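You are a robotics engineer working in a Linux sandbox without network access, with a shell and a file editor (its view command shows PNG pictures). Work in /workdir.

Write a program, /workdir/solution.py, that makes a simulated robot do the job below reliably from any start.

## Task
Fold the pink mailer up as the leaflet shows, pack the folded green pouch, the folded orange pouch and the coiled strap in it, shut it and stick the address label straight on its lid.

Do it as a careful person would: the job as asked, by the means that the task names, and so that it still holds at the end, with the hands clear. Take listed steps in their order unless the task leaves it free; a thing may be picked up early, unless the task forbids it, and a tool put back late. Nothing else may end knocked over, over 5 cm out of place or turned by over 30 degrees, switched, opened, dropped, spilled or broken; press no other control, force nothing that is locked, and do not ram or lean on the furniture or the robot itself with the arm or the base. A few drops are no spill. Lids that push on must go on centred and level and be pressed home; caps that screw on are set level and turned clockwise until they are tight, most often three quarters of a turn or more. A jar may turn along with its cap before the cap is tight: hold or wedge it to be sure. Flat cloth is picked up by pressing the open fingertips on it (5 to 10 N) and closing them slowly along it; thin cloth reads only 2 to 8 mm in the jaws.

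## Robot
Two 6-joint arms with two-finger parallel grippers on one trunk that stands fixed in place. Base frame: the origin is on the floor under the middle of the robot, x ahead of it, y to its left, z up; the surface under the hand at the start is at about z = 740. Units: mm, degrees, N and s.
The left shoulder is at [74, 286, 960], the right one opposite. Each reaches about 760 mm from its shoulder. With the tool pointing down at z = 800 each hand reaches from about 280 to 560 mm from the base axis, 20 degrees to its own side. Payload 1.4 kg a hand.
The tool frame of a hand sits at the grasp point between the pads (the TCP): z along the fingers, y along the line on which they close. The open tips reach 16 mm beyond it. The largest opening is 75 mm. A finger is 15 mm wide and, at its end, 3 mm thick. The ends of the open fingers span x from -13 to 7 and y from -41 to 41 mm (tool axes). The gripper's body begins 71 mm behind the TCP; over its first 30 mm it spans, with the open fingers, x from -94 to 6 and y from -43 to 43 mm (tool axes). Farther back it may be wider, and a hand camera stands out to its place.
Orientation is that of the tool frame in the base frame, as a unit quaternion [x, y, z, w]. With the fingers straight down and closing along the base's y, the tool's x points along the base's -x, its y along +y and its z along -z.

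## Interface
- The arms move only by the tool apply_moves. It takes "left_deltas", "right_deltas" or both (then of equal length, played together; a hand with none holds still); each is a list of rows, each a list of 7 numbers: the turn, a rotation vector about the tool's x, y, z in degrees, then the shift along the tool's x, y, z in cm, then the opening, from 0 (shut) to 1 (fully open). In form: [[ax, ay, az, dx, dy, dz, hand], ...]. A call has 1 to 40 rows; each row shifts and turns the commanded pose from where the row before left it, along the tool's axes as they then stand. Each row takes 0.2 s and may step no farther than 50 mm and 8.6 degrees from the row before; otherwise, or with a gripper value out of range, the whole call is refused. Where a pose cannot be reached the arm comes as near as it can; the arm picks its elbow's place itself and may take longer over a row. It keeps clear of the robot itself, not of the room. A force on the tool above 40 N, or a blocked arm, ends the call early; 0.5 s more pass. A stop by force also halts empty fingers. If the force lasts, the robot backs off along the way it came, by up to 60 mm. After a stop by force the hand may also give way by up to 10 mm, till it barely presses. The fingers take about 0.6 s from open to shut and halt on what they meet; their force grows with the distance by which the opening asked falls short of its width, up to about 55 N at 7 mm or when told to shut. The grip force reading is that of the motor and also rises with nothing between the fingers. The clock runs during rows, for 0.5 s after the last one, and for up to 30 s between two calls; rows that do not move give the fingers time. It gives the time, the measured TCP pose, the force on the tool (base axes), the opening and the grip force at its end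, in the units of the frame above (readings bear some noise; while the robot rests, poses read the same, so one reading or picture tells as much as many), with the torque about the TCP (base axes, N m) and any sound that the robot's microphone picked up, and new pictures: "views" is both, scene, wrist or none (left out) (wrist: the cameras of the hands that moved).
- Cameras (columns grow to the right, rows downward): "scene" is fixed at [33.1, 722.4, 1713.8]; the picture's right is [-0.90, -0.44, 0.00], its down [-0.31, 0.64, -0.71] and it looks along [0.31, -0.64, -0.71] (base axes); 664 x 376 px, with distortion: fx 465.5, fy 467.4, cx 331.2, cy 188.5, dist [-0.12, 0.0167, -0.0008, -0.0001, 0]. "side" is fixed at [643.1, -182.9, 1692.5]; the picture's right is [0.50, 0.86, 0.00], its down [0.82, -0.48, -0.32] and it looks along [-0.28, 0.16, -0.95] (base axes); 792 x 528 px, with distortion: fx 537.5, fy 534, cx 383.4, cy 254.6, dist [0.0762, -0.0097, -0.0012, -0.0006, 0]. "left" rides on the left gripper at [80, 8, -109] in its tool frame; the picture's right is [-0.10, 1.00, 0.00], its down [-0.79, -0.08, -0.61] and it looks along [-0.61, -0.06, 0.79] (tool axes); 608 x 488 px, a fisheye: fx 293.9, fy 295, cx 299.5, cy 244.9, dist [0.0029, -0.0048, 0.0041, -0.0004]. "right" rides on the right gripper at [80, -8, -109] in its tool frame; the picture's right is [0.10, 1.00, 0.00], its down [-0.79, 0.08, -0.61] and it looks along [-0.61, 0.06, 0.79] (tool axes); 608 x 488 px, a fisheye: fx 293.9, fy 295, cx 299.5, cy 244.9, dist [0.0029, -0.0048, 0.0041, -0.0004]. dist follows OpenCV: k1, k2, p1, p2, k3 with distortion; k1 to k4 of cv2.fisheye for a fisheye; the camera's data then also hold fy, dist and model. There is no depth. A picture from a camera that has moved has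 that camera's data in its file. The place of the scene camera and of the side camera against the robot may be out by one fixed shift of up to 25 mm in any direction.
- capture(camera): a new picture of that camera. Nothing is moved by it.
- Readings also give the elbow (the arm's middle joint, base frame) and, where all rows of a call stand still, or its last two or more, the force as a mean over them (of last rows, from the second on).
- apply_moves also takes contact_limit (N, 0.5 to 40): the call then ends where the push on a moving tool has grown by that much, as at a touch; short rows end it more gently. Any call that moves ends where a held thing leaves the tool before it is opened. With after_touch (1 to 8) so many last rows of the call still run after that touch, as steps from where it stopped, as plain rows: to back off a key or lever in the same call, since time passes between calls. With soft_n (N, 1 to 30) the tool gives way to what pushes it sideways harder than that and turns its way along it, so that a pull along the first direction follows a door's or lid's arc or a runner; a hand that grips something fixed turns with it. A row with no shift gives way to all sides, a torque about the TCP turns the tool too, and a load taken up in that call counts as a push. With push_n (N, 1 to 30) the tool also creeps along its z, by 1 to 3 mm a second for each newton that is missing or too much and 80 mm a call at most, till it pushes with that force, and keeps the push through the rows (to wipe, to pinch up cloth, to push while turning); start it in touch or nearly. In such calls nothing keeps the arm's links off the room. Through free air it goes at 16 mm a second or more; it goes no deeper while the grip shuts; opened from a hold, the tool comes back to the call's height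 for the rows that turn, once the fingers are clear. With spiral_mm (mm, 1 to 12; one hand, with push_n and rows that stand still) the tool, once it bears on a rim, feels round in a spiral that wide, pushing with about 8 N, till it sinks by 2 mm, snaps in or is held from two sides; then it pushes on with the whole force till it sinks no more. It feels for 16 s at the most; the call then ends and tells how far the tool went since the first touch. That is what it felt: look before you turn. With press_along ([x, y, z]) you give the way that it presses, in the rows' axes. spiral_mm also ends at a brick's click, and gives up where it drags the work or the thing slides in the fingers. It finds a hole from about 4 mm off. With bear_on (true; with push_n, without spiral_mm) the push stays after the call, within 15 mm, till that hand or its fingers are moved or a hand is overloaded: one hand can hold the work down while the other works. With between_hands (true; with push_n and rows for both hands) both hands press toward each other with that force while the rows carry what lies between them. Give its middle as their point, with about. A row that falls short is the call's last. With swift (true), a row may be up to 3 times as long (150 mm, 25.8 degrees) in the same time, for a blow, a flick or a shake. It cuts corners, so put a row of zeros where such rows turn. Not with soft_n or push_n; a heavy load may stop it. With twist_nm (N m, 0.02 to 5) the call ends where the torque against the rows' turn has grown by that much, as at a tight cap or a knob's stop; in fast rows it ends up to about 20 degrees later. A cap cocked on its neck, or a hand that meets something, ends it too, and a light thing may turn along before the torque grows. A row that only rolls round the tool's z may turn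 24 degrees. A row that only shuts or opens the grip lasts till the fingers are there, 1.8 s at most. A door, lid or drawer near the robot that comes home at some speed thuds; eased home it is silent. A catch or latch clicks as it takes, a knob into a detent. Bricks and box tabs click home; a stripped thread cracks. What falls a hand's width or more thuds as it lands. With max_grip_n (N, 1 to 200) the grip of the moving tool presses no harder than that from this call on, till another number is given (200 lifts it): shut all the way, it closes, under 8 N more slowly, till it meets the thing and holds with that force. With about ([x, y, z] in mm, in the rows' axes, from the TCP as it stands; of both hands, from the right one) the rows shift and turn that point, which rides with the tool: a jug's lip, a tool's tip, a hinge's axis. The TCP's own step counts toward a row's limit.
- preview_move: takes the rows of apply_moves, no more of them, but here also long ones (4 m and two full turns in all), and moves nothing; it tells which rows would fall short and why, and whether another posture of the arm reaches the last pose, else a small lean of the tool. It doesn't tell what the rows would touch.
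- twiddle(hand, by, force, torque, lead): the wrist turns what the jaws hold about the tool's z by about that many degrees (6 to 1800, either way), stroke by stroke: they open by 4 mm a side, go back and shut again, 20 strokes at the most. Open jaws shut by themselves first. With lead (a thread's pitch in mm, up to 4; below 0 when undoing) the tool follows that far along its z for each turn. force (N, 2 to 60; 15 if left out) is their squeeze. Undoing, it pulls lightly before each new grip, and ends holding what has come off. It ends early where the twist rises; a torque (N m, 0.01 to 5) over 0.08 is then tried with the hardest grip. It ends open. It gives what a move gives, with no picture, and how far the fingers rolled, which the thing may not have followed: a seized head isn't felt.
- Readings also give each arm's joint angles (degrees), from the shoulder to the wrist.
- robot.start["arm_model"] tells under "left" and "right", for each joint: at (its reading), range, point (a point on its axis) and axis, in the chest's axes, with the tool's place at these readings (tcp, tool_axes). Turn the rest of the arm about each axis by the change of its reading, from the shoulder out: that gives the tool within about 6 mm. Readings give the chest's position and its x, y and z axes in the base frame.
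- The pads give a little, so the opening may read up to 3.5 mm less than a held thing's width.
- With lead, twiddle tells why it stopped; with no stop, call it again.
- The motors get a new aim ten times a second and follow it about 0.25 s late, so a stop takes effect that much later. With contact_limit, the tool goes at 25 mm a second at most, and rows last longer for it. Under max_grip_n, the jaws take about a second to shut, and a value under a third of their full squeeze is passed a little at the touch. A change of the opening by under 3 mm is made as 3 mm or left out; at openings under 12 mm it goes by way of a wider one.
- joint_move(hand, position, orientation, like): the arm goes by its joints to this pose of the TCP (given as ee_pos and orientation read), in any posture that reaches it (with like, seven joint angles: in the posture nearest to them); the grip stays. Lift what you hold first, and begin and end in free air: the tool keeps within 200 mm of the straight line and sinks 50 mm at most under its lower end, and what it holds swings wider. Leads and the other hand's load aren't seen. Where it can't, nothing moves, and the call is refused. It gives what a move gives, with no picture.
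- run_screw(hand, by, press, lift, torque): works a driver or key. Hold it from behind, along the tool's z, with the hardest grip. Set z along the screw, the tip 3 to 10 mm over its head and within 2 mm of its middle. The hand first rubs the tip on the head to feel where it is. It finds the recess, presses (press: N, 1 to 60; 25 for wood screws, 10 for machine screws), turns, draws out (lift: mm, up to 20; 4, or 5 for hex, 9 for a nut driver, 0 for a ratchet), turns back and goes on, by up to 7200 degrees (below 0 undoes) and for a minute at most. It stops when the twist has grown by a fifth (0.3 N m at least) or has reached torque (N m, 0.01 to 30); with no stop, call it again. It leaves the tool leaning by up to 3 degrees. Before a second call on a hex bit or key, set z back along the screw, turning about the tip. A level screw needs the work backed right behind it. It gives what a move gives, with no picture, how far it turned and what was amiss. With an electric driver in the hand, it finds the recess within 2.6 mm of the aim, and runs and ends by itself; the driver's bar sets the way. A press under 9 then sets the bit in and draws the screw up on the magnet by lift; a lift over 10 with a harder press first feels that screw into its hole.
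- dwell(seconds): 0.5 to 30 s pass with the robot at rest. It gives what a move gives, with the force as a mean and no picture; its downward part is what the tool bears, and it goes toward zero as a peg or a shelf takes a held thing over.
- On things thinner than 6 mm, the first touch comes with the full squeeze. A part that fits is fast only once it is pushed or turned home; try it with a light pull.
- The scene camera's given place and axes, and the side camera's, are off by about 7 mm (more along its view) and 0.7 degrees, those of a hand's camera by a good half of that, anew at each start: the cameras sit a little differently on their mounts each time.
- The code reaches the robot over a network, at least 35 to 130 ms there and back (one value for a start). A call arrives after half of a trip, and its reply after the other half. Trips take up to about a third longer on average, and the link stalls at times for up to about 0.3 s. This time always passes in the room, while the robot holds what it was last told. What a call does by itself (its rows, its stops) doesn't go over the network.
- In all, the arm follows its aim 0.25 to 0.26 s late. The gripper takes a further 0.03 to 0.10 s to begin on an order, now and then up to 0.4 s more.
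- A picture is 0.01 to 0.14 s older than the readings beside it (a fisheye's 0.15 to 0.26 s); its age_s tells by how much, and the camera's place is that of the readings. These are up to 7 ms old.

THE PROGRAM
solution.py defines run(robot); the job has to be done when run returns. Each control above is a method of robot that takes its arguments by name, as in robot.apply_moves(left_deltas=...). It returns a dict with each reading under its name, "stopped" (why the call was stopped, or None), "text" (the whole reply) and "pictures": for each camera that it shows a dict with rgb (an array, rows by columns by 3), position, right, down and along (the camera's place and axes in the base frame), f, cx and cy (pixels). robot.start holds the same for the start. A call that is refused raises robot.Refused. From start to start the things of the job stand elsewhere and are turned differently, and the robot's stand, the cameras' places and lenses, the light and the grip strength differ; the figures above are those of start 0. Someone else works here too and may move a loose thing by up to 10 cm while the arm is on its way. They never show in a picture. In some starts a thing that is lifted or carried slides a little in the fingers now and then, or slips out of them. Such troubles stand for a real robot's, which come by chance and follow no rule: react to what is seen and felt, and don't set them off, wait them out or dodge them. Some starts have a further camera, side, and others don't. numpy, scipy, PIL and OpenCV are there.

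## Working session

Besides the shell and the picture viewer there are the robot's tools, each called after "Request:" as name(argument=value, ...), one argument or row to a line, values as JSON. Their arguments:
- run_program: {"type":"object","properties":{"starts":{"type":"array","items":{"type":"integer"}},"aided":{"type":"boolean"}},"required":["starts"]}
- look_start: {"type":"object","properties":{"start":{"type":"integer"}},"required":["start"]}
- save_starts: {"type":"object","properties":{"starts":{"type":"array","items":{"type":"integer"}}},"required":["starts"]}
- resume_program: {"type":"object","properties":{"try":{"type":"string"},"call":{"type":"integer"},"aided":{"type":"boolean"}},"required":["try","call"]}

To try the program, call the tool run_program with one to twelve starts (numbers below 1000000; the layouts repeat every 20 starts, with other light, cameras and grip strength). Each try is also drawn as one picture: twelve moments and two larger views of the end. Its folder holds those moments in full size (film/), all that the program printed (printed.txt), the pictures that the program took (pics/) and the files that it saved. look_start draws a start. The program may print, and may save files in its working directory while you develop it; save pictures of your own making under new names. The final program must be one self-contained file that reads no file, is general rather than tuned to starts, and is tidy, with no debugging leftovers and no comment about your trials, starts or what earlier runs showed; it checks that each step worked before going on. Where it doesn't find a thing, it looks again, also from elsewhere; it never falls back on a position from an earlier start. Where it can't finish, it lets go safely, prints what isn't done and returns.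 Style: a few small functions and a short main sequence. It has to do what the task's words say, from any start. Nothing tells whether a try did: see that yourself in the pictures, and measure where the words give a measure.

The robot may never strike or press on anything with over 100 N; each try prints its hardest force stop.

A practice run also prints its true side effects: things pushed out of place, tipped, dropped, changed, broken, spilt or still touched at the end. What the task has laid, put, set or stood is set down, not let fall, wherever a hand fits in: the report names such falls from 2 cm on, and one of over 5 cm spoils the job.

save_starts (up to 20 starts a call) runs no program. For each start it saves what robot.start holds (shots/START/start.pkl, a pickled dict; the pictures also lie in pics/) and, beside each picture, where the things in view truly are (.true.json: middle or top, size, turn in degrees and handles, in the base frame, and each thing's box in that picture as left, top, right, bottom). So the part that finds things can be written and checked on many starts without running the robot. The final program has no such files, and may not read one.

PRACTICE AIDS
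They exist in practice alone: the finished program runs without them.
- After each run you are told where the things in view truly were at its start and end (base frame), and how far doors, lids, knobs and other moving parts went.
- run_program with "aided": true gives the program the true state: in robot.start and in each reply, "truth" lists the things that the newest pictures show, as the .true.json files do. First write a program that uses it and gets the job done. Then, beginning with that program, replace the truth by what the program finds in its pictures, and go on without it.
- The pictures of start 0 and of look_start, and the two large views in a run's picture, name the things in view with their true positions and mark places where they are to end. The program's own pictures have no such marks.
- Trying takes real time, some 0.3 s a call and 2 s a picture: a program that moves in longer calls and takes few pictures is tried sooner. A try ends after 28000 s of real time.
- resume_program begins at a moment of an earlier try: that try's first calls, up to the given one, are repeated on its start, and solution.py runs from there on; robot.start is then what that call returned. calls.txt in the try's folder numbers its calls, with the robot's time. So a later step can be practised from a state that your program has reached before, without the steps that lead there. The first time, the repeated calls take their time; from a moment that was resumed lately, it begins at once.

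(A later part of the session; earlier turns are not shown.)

```bash
cd /workdir; wc src/*.py; cat src/e_fold.py
```

```text
   331   1820  13529 src/a_base.py
   274   1789  13380 src/b_vision.py
   362   2192  18376 src/c_job.py
   304   2044  15495 src/d_place.py
   254   1142  10063 src/devtail.py
   426   2775  20399 src/e_fold.py
    18     73    648 src/exp.py
   323   1972  15038 src/f_close.py
  2020  12592  96217 src/main.py
  4312  26399 203145 total

# ---------------------------------------------------------------- holding the card

def hold(job, s, u, v, force=20, inward=8, forward=28, camera=NEAR):
    """Press the card down on the table with the shut fingertips."""
    def at(z, push=0):
        return job.way(s, (u, v, CARD + z), lean(inward, forward), camera, force=(0, 0, -push))
    job.travel(s, at(88))
    job.go(s, at(12))
    job.go(s, at(0), at(0, force), speed=30)


def release(job, s, height=88):
    job.go(s, unloaded(job.arms[s].goal), raised(job.arms[s].goal, height))


def grab(job, s):
    """Hold the tray down by its front wall."""
    def at(z, gap, push=0):
        return job.way(s, (56, -56.6, z), lean(40), OUT, gap, force=(0, 0, -push))
    job.travel(s, at(95, 30))
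    job.go(s, at(42, 30))
    job.go(s, *[at(42, 0)] * 4, max_grip_n=200)
    if not 0.8 < job.gap(s) < 8:
        raise Trouble("the front wall is not between the fingers")
    job.go(s, at(42, 0, 12))


def ungrab(job, s):
    way = unloaded(job.arms[s].goal)
    job.go(s, way, way._replace(gap=36), withdrawn(way, 50)._replace(gap=36))


def curl(job, s, point, toward, camera, tilt, force=23, span=71, forward=0):
    """Lift a flap's edge: one finger presses beside its crease, the other grips the edge and tilts up."""
    def at(z, angle, gap, push=0, draw=0):
        along = rot(toward, forward) @ (toward * polar(angle)[1] - Z * polar(angle)[0])
        return job.way(s, (*point, z), along, camera, gap, -push * Z - draw * toward, -toward,
                       share=np.interp(angle, (-3.5, 2.5), (0.25, 1)))

    job.travel(s, at(70, -3.5, 75), max_grip_n=200)
    for start, end in ((-3.5, -0.5), (-4.5, -1.5), (-3.5, 0.5)):
        job.go(s, at(14, start, 75), max_grip_n=200)
        job.go(s, at(CARD, start, 75), at(CARD, start, 75, force), speed=30)
        job.go(s, *[at(CARD, a, span - 2, force, 2)._replace(gap=span - 14) for a in np.linspace(start, end, 14)], max_grip_n=6)
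        gap = job.gap(s)
        if gap > span - 11.5:
            job.go(s, *[at(CARD, a, gap, force)._replace(gap=span - 19) for a in (2.5, tilt)], spin=18, max_grip_n=8)
            if job.gap(s) > span - 16:
                return
        job.go(s, raised(job.arms[s].goal, 0), raised(job.arms[s].goal, 14))
    raise Trouble("the fingers slid over the card's edge")


def uncurl(job, s):
    way = job.arms[s].goal._replace(gap=75)
    job.go(s, way._replace(load=way.load * 0.8), unloaded(way), raised(way, 60), max_grip_n=200)


def curl_side(job, s, tilt=33, forward=0):
    """Bend the end of a side up a little, so that a finger can get under it later."""
    near = np.clip(300 - job.box[0, 3], 0, 25)
    curl(job, s, (151, near - forward / 1.5), X, NEAR, tilt, forward=forward - near / 3)
    job.wait(1.4, s)
    uncurl(job, s)
    job.done.add(("curl", s))
    job.angles["inner", s] = 10
    job.look(s)


# ---------------------------------------------------------------- front and back walls

def wall_point(end, angle, radius, off=0):
    """(v, z) of a point this far from a wall's crease, and off its outer face."""
    v, z = WALL_FOOT + radius * polar(angle) + off * polar(angle - 90)
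    return end * v, z


def wall_force(end, angle, force):
    return 0, end * force * polar(angle + 90)[0], force * polar(angle + 90)[1]


def felt_angle(job, s, end):
    """A wall's angle, from the fingertip that presses on it."""
    _, v, z = job.tip(s)
    return np.degrees(np.arctan2(z - WALL_FOOT[1], end * v - WALL_FOOT[0])) % 360 - 2 * end


def press_over(job, s, end, at):
    """Press a wall far past upright, harder and harder, so that it springs back to upright."""
    name, angle = WALL[end], 138
    goal = 146 + 4 * sum((name, k) in job.done for k in range(3))
    for force in range(12, 30, 2):
        job.push(s, [at(angle + 2, force)] * 8, 20, 0)
        if job.lag(s) > 26:
            raise Trouble(f"the finger slid off the {name} wall")
        angle = min(felt_angle(job, s, end), 156)
        if angle >= goal:
            break
    job.push(s, [at(angle, 9)], 40, 0)
    job.wait(2, s)
    job.done.add((name, (goal - 146) // 4))
    job.angles.update({name: 88, **{(name + " ear", side): -25 for side in job.arms}})


def walls_unsure(end):
    return {WALL[end]: (0, 98), **{(WALL[end] + " ear", s): (-50, 10) for s in (RIGHT, LEFT)}}


def back_way(job, angle, u, radius, leaning, bearing, force=0, off=0, steep=0):
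    return job.way(RIGHT, (u, *wall_point(BACK, angle, radius, off)), slant(leaning, bearing),
                   force=wall_force(BACK, angle + steep, force))


def under_lid(job, angle):
    """The finger under the tuck, lifting the back wall and the lid as one."""
    return back_way(job, angle, np.interp(angle, (5, 25), (55, 48)), 198 - max(0, angle - 60) / 3, 62, 30 - angle / 3.2,
                    min(angle / 15, 1.2), min(angle / 10, 5))


def beside_lid(job, angle):
    return [back_way(job, angle, u, radius, leaning, 30 - angle / 3.2, off=5) for u, radius, leaning in ((205, 150, 45), (150, 200, 62))]


def lift_back(job):
    """The left hand tips the back wall up by its ear; the right one gets under the tuck and lifts."""
    job.travel(RIGHT, back_way(job, 35, 190, 150, 45, 30))
    job.go(RIGHT, back_way(job, 8, 125, 195, 60, 30))
    curl(job, LEFT, (110, 48), Y, OUT, 5, span=66)
    job.go(RIGHT, back_way(job, 2, 100, 198, 62, 30), back_way(job, 3, 56, 198, 62, 30), speed=60)
    uncurl(job, LEFT)
    hold(job, LEFT, 50, max(-35, max(245, job.table.edge + 35) - job.box[0, 3]), inward=25, forward=0, camera=OUT)
    job.go(RIGHT, *[under_lid(job, a) for a in range(5, 81, 5)], speed=100)
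    job.wait(1)
    job.go(RIGHT, *[unloaded(under_lid(job, a)) for a in range(75, 24, -10)], *beside_lid(job, 28)[::-1], speed=120)
    release(job, LEFT)
    job.rest(LEFT)
    job.look(RIGHT, {"back": (0, 80)})


def bend_back(job):
    """Fold the back wall far over, with the left hand on the side that lies flat."""
    start, room = max(job.angles["back"] - 10, 10), job.box[0, 3] - 235
    near = np.clip(310 - place(job.box, (-152, -15, 0))[0], 0, 85)
    hold(job, LEFT, 152, near / 3 - 15, inward=30, forward=-near / 4)
    job.travel(RIGHT, beside_lid(job, start + 15)[0])
    job.go(RIGHT, beside_lid(job, start)[1], unloaded(under_lid(job, start)))
    job.go(RIGHT, *[under_lid(job, a) for a in np.arange(start + 5, 96, 5)], speed=100)

    def over(angle, radius, leaning, off, steep=0):
        radius = max(48, min(radius, room / -polar(angle)[0]))
        return back_way(job, angle, 10, radius, leaning, 0, 250 / radius, off, steep)

    job.push(RIGHT, [over(105, 175, 55, 5), over(120, 150, 48, 5), over(135, 130, 42, 5)], 100, 0.6)
    job.push(RIGHT, [over(134, 100, 38, 4, 25), over(134, 70, 34, 3, 30), over(134, 45, 30, 3, 30)], 60, 0.6)
    press_over(job, RIGHT, BACK, lambda angle, force: back_way(job, angle, 10, 48, 30, 0, force, 2, 12))
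    job.go(RIGHT, *[back_way(job, *step) for step in (
        (140, 10, 48, 30, 0, 5, 3), (125, 30, 50, 42, 0, 2, 7), (105, 50, 50, 52, 0, 1, 8), (80, 70, 50, 52, 0, 0, 10),
        (70, 120, 50, 52, 0, 0, 22), (70, 190, 80, 45, 10, 0, 22))], speed=80)
    release(job, LEFT)
    job.rest(LEFT)
    job.look(RIGHT, walls_unsure(BACK))


def shove(job, station):
    """Push the mailer forward by its back wall with both hands."""
    def both(*steps):
        forward = np.interp(job.box[0, 3], (260, 320), (20, 34))
        return {s: [job.way(s, (78, v, z), lean(24, forward), OUT, frame=box) for v, z, box in steps] for s in job.arms}
    job.move(both((15, 90, job.box), (30, 16, job.box)))
    job.move(both(*[(56, 16, blend(job.box, station, t)) for t in np.linspace(0, 1, 4)]), 50)
    job.box = station
    job.move(both((25, 20, station), (10, 90, station)))
    job.rest(LEFT)
    job.look(RIGHT, {"back": (50, 110)})


def front_way(job, s, angle, force=0, radius=48, off=2.5, steep=0, u=78, inward=34):
    along = lean(np.interp(angle, (45, 90), (20, inward)), np.interp(angle, (45, 90, 140), (24, 36, 26)))
    return job.way(s, (u, *wall_point(FRONT, angle, radius, off)), along, OUT, force=wall_force(FRONT, angle + steep, force))


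def lift_front(job):
    """The right hand tips the mailer back by its lid, so that the left one can get under the front wall and lift it."""
    def on_lid(tipped):
        return job.way(RIGHT, (30, *wall_point(BACK, job.angles["back"] - tipped, 135, -3)), lean(25, 36), OUT)

    def under(angle, force=0, out=0, press=0):
        v, z = np.add(wall_point(FRONT, angle, 60), (6 - out, -21))
        push = force * (polar(angle + 90) - 0.7 * polar(angle))
        return job.way(LEFT, (55, v, z), lean(15, 33 - out / 3), OUT, force=(0, -push[0], push[1] - press))

    start = max(21, job.angles["front"])
    job.travel(LEFT, raised(under(start, out=24), 90))
    job.go(LEFT, raised(under(start, out=24), 10))
    job.travel(RIGHT, on_lid(-22))
    job.go(RIGHT, on_lid(-6))
    job.go(RIGHT, on_lid(10), speed=40)
    job.go(LEFT, under(start, out=24), under(start, press=2), speed=40)
    job.go(RIGHT, on_lid(-6), on_lid(-22), speed=50)
    hold(job, RIGHT, 24, 2, 18, 26, 12, OUT)
    job.push(LEFT, [under(a, 3.2) for a in np.linspace(start + 4, 55, 4)], 30, 0.5)
    job.push(LEFT, [front_way(job, LEFT, a, 4.5, 44, u=55, inward=25) for a in (70, 80, 90)], 30, 0.5)
    job.push(LEFT, [front_way(job, LEFT, a, force, radius, off, u=55, inward=25)
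                    for a, force, radius, off in ((80, 2, 44, 3), (60, 0, 44, 3), (45, 0, 50, 12), (70, 0, 105, 16))], 60, 0.5)
    release(job, RIGHT)
    job.rest(RIGHT)
    job.look(LEFT, {"front": (0, 80)})


def bend_front(job):
    """Fold the front wall far over, with the right hand on the base."""
    def at(*arguments, **options):
        return front_way(job, LEFT, *arguments, **options)
    start = min(job.angles["front"], 70)
    hold(job, RIGHT, 18, 28, 19, 31, 19, OUT)
    job.travel(LEFT, at(75, 0, 105, 14))
    job.go(LEFT, at(start + 5, 0, 85, 16), at(start, 0, 52, 12))
    job.push(LEFT, [at(a, min((a - start - 8) / 11, 5), 52, steep=np.interp(a, (70, 100), (0, 15)))
                    for a in np.linspace(start + 10, 135, 9)], share=0.5)
    press_over(job, LEFT, FRONT, lambda angle, force: at(angle, force, off=1.5, steep=15))
    job.go(LEFT, at(140, 5), at(120, 2), at(100), at(80), at(70), at(70, 0, 100, 10), speed=60)
    release(job, RIGHT)
    job.rest(RIGHT)
    job.look(LEFT, walls_unsure(FRONT))


def fold_walls(job):
    """Fold the back wall and the front wall up."""
    for s in job.arms:
        until(job, "curl a side", lambda: ("curl", s) in job.done, curl_side, s, tries=4)
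    until(job, "lift the back wall", lambda: job.angles["back"] > 18, lift_back, tries=4)
    until(job, "fold the back wall", lambda: job.angles["back"] > 76, bend_back)
    until(job, "move the mailer up", lambda: job.box[0, 3] > job.stations[1][0, 3] - 22, shove, job.stations[1])
    until(job, "lift the front wall", lambda: job.angles["front"] > 22, lift_front, tries=4)
    until(job, "fold the front wall", lambda: job.angles["front"] > 78, bend_front)


# ---------------------------------------------------------------- ears and sides

def fold_ear(job, s, end):
    name = (WALL[end] + " ear", s)
    wall = polar(min(job.angles[WALL[end]], 90) - 2)
    up, inward = np.r_[0, end * wall[0], wall[1]], np.r_[0, -end * wall[1], wall[0]]

    def at(angle, off=5, force=0, height=18, radius=None):
        c, n = polar(angle)
        radial, onward = c * X + n * inward, c * inward - n * X
        radius = radius or np.interp(angle, (-40, 10), (52, 38))
        point = np.array([92.4, end * WALL_FOOT[0], WALL_FOOT[1]]) + height * up + radius * radial - off * onward
        if end == BACK:
            return job.way(s, point, slant(48, np.interp(angle, (-30, 0, 70, 150), (10, 15, 45, 80))), force=force * onward)
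        return job.way(s, point - np.interp(angle, (110, 150), (5, 0)) * onward,
                       slant(np.interp(angle, (-25, 15), (38, 46)), np.interp(angle, (30, 55, 90), (30, 18, -2))), OUT, force=force * onward)

    start = np.clip(job.angles[name] - 4, -48, -15)
    high, low = (90, 70) if end == BACK else (50, 50)
    job.travel(s, at(start, 14, height=95, radius=high))
    job.go(s, at(start, 16, height=30, radius=low), at(start, 16))
    for angles in (np.linspace(start, 65, 10), np.linspace(75, 150, 9)):
        job.go(s, *[at(a, 5, min(1.6, (a - start) / 15)) for a in angles], speed=70)
        if job.lag(s) > 22:
            raise Trouble(f"the {name[0]} is stuck")
    job.wait(2, s)
    job.go(s, *[at(a) for a in (130, 105, 85, 65)], at(55, 15, height=80, radius=65), speed=90)
    job.angles[name] = 86
    job.done.add(name)


def ears_in(job, s):
    return all((wall + " ear", s) in job.done and job.angles[wall + " ear", s] > 45 for wall in WALL.values())


def fold_ears(job, s):
    job.look(s, {(wall + " ear", s): (-50, 90) for wall in WALL.values()})
    hold(job, -s, 38, -16, inward=6, forward=20)
    for end in (BACK, FRONT):
        if job.angles[WALL[end] + " ear", s] < 45 or (WALL[end] + " ear", s) not in job.done:
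            fold_ear(job, s, end)
    release(job, -s)
    job.rest(-s)
    job.look(s, {(wall + " ear", s): (-50, 90) for wall in WALL.values()})


def true_up_walls(job, s):
    """Push the back and the front wall to upright again; their creases keep them there."""
    def back(angle, off=8, u=120, radius=125, force=0):
        return job.way(s, (u, *wall_point(BACK, angle, radius, off)), slant(58, 0), force=wall_force(BACK, angle, force))

    def front(angle, force, radius, off):
        return front_way(job, s, angle, force, radius, off, u=70, inward=20)

    if job.angles["back"] < 88:
        start = job.angles["back"] - 5
        job.travel(s, back(100, 0, 195, 145))
        job.go(s, back(start, 12, 180), back(start, 12))
        job.go(s, back(start + 6), back(94, force=0.5), speed=60)
        job.go(s, back(84), back(82, 12, 180), back(100, 0, 195, 145))
    job.travel(s, front(62, 0, 135, 10))
    job.go(s, front(62, 0, 45, 10))
    job.go(s, front(92, 1, 45, 2), speed=40)
    job.go(s, front(78, 0, 45, 10), front(78, 0, 135, 10))
    job.angles.update(back=89, front=88)


def side_names(s):
    return [(name, s) for name in ("outer", "top", "inner")]


def side_point(outer, inner, radius, off):
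    """(u, z) of a point on a side's inner wall, this far from its crease and off its lower face."""
    return (95.7, 1.4) + 61.1 * polar(outer) + 6.8 * polar((outer + inner) / 2) + radius * polar(inner) + off * polar(inner - 90)


def prop_side(job, s):
    """Lift a side by its curled end with the pad of one finger, so that it stays half way up."""
    def at(outer, inner, grip=0, force=0, out=0, up=0):
        u, z = side_point(outer, inner, 59, 1.4)
        push = force * polar(inner + 90) - grip * polar(inner)
        return job.way(s, (u + out, -5, z + up), lean(20, 30), NEAR, 45, (push[0], 0, push[1]), X,
                       np.interp(inner, (8, 25, 70), (6, 9, 17)))
    hold(job, -s, 15, -3, inward=10, forward=30)
    job.travel(s, at(0, 8, out=9, up=90))
    job.go(s, at(0, 8, out=9, up=15))
    job.go(s, at(0, 8, out=9), at(0, 8), at(0, 8, 3.5), speed=25)
    job.go(s, *[at(a, b, np.interp(a, (6, 28), (3.5, 0)), min(1.2, a / 5))
                for a, b in ((2, 12), (6, 20), (12, 30), (20, 42), (30, 54), (42, 67))], speed=25)
    job.go(s, *[at(a, a + 26, 0, 1.6) for a in (55, 68, 82)], speed=50)
    job.go(s, at(60, 78), at(42, 58), at(42, 58, out=8, up=45), speed=80)
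    release(job, -s)
    job.rest(-s)
    job.look(s, dict(zip(side_names(s), ((0, 70), (0, 30), (0, 45)))))
    if job.angles["outer", s] < 10 and job.angles["top", s] + job.angles["inner", s] < 12:
        curl_side(job, s, 25, 30)


def straddle(job, s, point, inward, forward, gap, force, pad):
    """Open fingers astride a side, with one fingertip at (u, z) and pushing with (u, z) newtons."""
    R = rot(Y, inward)
    return job.way(s, np.insert(point, 1, 28), R @ rot(X, forward) @ -Z, R @ NEAR, gap, np.insert(force, 1, 0), pad)


def rolling(job, s, angle, radius, inward, forward, force=2.5):
    """One finger turns the inner wall in while the other backs the outer wall."""
    point = (95.7, 62.5) + 6.8 * polar(min(angle - 20, 175)) + radius * polar(angle) + 1.4 * polar(angle - 90)
    gap = min(75, (np.interp(angle, (140, 180), (104, 98.5)) - point[0]) / polar(inward)[0])
    return straddle(job, s, point, inward, forward, gap, force * polar(angle + 90), -X)


def raise_side(job, s):
    """Push a propped side on till its outer wall stands, then bend its top over by a push close to the crease."""
    def at(outer, inner, force=0, off=3):
        u, z = side_point(outer, inner, 40, off)
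        return job.way(s, (u, 28, z), slant(56, 15 + outer / 3.5), force=force * np.insert(polar(inner + 90), 1, 0))
    outer, _, inner = np.cumsum([job.angles[name] for name in side_names(s)])
    job.travel(s, raised(at(outer, inner, off=55), 85))
    job.go(s, at(outer, inner, off=30), at(outer, inner, off=12))
    job.go(s, *[at(a, b, force) for a, b, force in np.linspace((outer, inner, 1), (90, 112, 2), 6)], speed=60)
    for steps in (((112, 24, 52, 34, 2), (112, 9, 50, 34, 3)), ((135, 9, 48, 35, 7),), ((160, 9, 45, 37, 8),), ((190, 9, 42, 39, 9),),
                  ((190, 20, 38, 41, 4), (190, 38, 33, 43))):
        job.push(s, [rolling(job, s, *step) for step in steps], 25, 1, 25)


def raise_again(job, s):
    """Stand up a side that has been rolled over and has sprung back, with the inner finger above it."""
    def at(outer, force=0, off=1.5):
        return straddle(job, s, (95.7, 1.4) + 46 * polar(outer) + off * polar(outer - 90), 55, 32, 62, force * polar(outer + 90), X)
    job.travel(s, raised(at(45, off=35), 90))
    job.go(s, at(45, off=35), at(42, off=8))
    job.push(s, [at(a, force) for a, force in ((50, 0), (65, 1), (80, 2), (90, 2.5))], 40, 1, 25)
    job.push(s, [rolling(job, s, 185, 38, 33, 43)], 40, 1, 25)


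def seat_side(job, s):
    """Pinch the rolled side, which brings its tabs over their slots, and press them home with the palm."""
    def at(z, gap, push=0):
        way = job.way(s, (97.5 - max(gap, 9) / 2, 30, z), lean(0, 47), gap=gap)
        return way._replace(load=wrench(way.pose, -push * Z, np.array([6, 0, -71])))

    clicks, holder = job.clicks, job.arms[-s].goal
    job.push(s, [rolling(job, s, *step) for step in ((205, 41, 24, 45), (220, 45, 12, 47), (236, 48, 3, 47))] + [at(18, 36, 1)], 30, 0, 20)
    job.done.add(("rolled", s))
    job.go(-s, holder._replace(load=wrench(holder.pose, -8 * Z)))
    if job.tip(s)[2] < 34:
        job.go(s, *[at(18, gap) for gap in (32, 28, 24, 20, 16, 0, 0, 0)], speed=20)
    if 5 < job.gap(s) < 11.5:
        job.go(s, at(16, 0, 3), at(13, 0, 14), speed=15)
        for push in (15, 20, 25, 28):
            job.go(s, *[at(13, 0, push)] * 4, max_grip_n=9)
            if job.clicks > clicks + 1:
                break
        job.go(s, *[at(13, 14, min(push - 5, 16))] * 2, at(18, 30), max_grip_n=9)
    job.go(s, raised(at(18, job.arms[s].gap), 75), max_grip_n=200)
    return job.clicks > clicks


def roll_side(job, s):
    """Fold a side up, roll it over the ears and click its tabs into their slots."""
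    chain, again = side_names(s), ("rolled", s) in job.done
    until(job, "lift a side", lambda: again or job.angles["outer", s] > 28, prop_side, s, tries=4)
    hold(job, -s, 38, -16, inward=6, forward=20)
    if again:
        raise_again(job, s)
    else:
        true_up_walls(job, s)
        raise_side(job, s)
    job.angles.update(zip(chain, (50, 48, 64)))
    if seat_side(job, s):
        locked = chain + [(wall + " ear", s) for wall in WALL.values()]
        job.angles.update(dict.fromkeys(locked, 90), back=88, front=88)
        job.fixed.update(locked)
    release(job, -s)
    job.rest(-s)
    job.look(s, {} if chain[0] in job.fixed else {chain[0]: (40, 90)})


def fold_sides(job):
    """Turn the four ears in, then fold both sides up and roll them over."""
    for s in (RIGHT, LEFT):
        until(job, "fold the ears in", lambda: ears_in(job, s), fold_ears, s)
    for s in (LEFT, RIGHT):
        until(job, "roll a side over", lambda: ("inner", s) in job.fixed, roll_side, s, tries=4)
    job.fixed.update(WALL.values())
    job.angles.update(back=90, front=90)
    job.done.add("tray")
```

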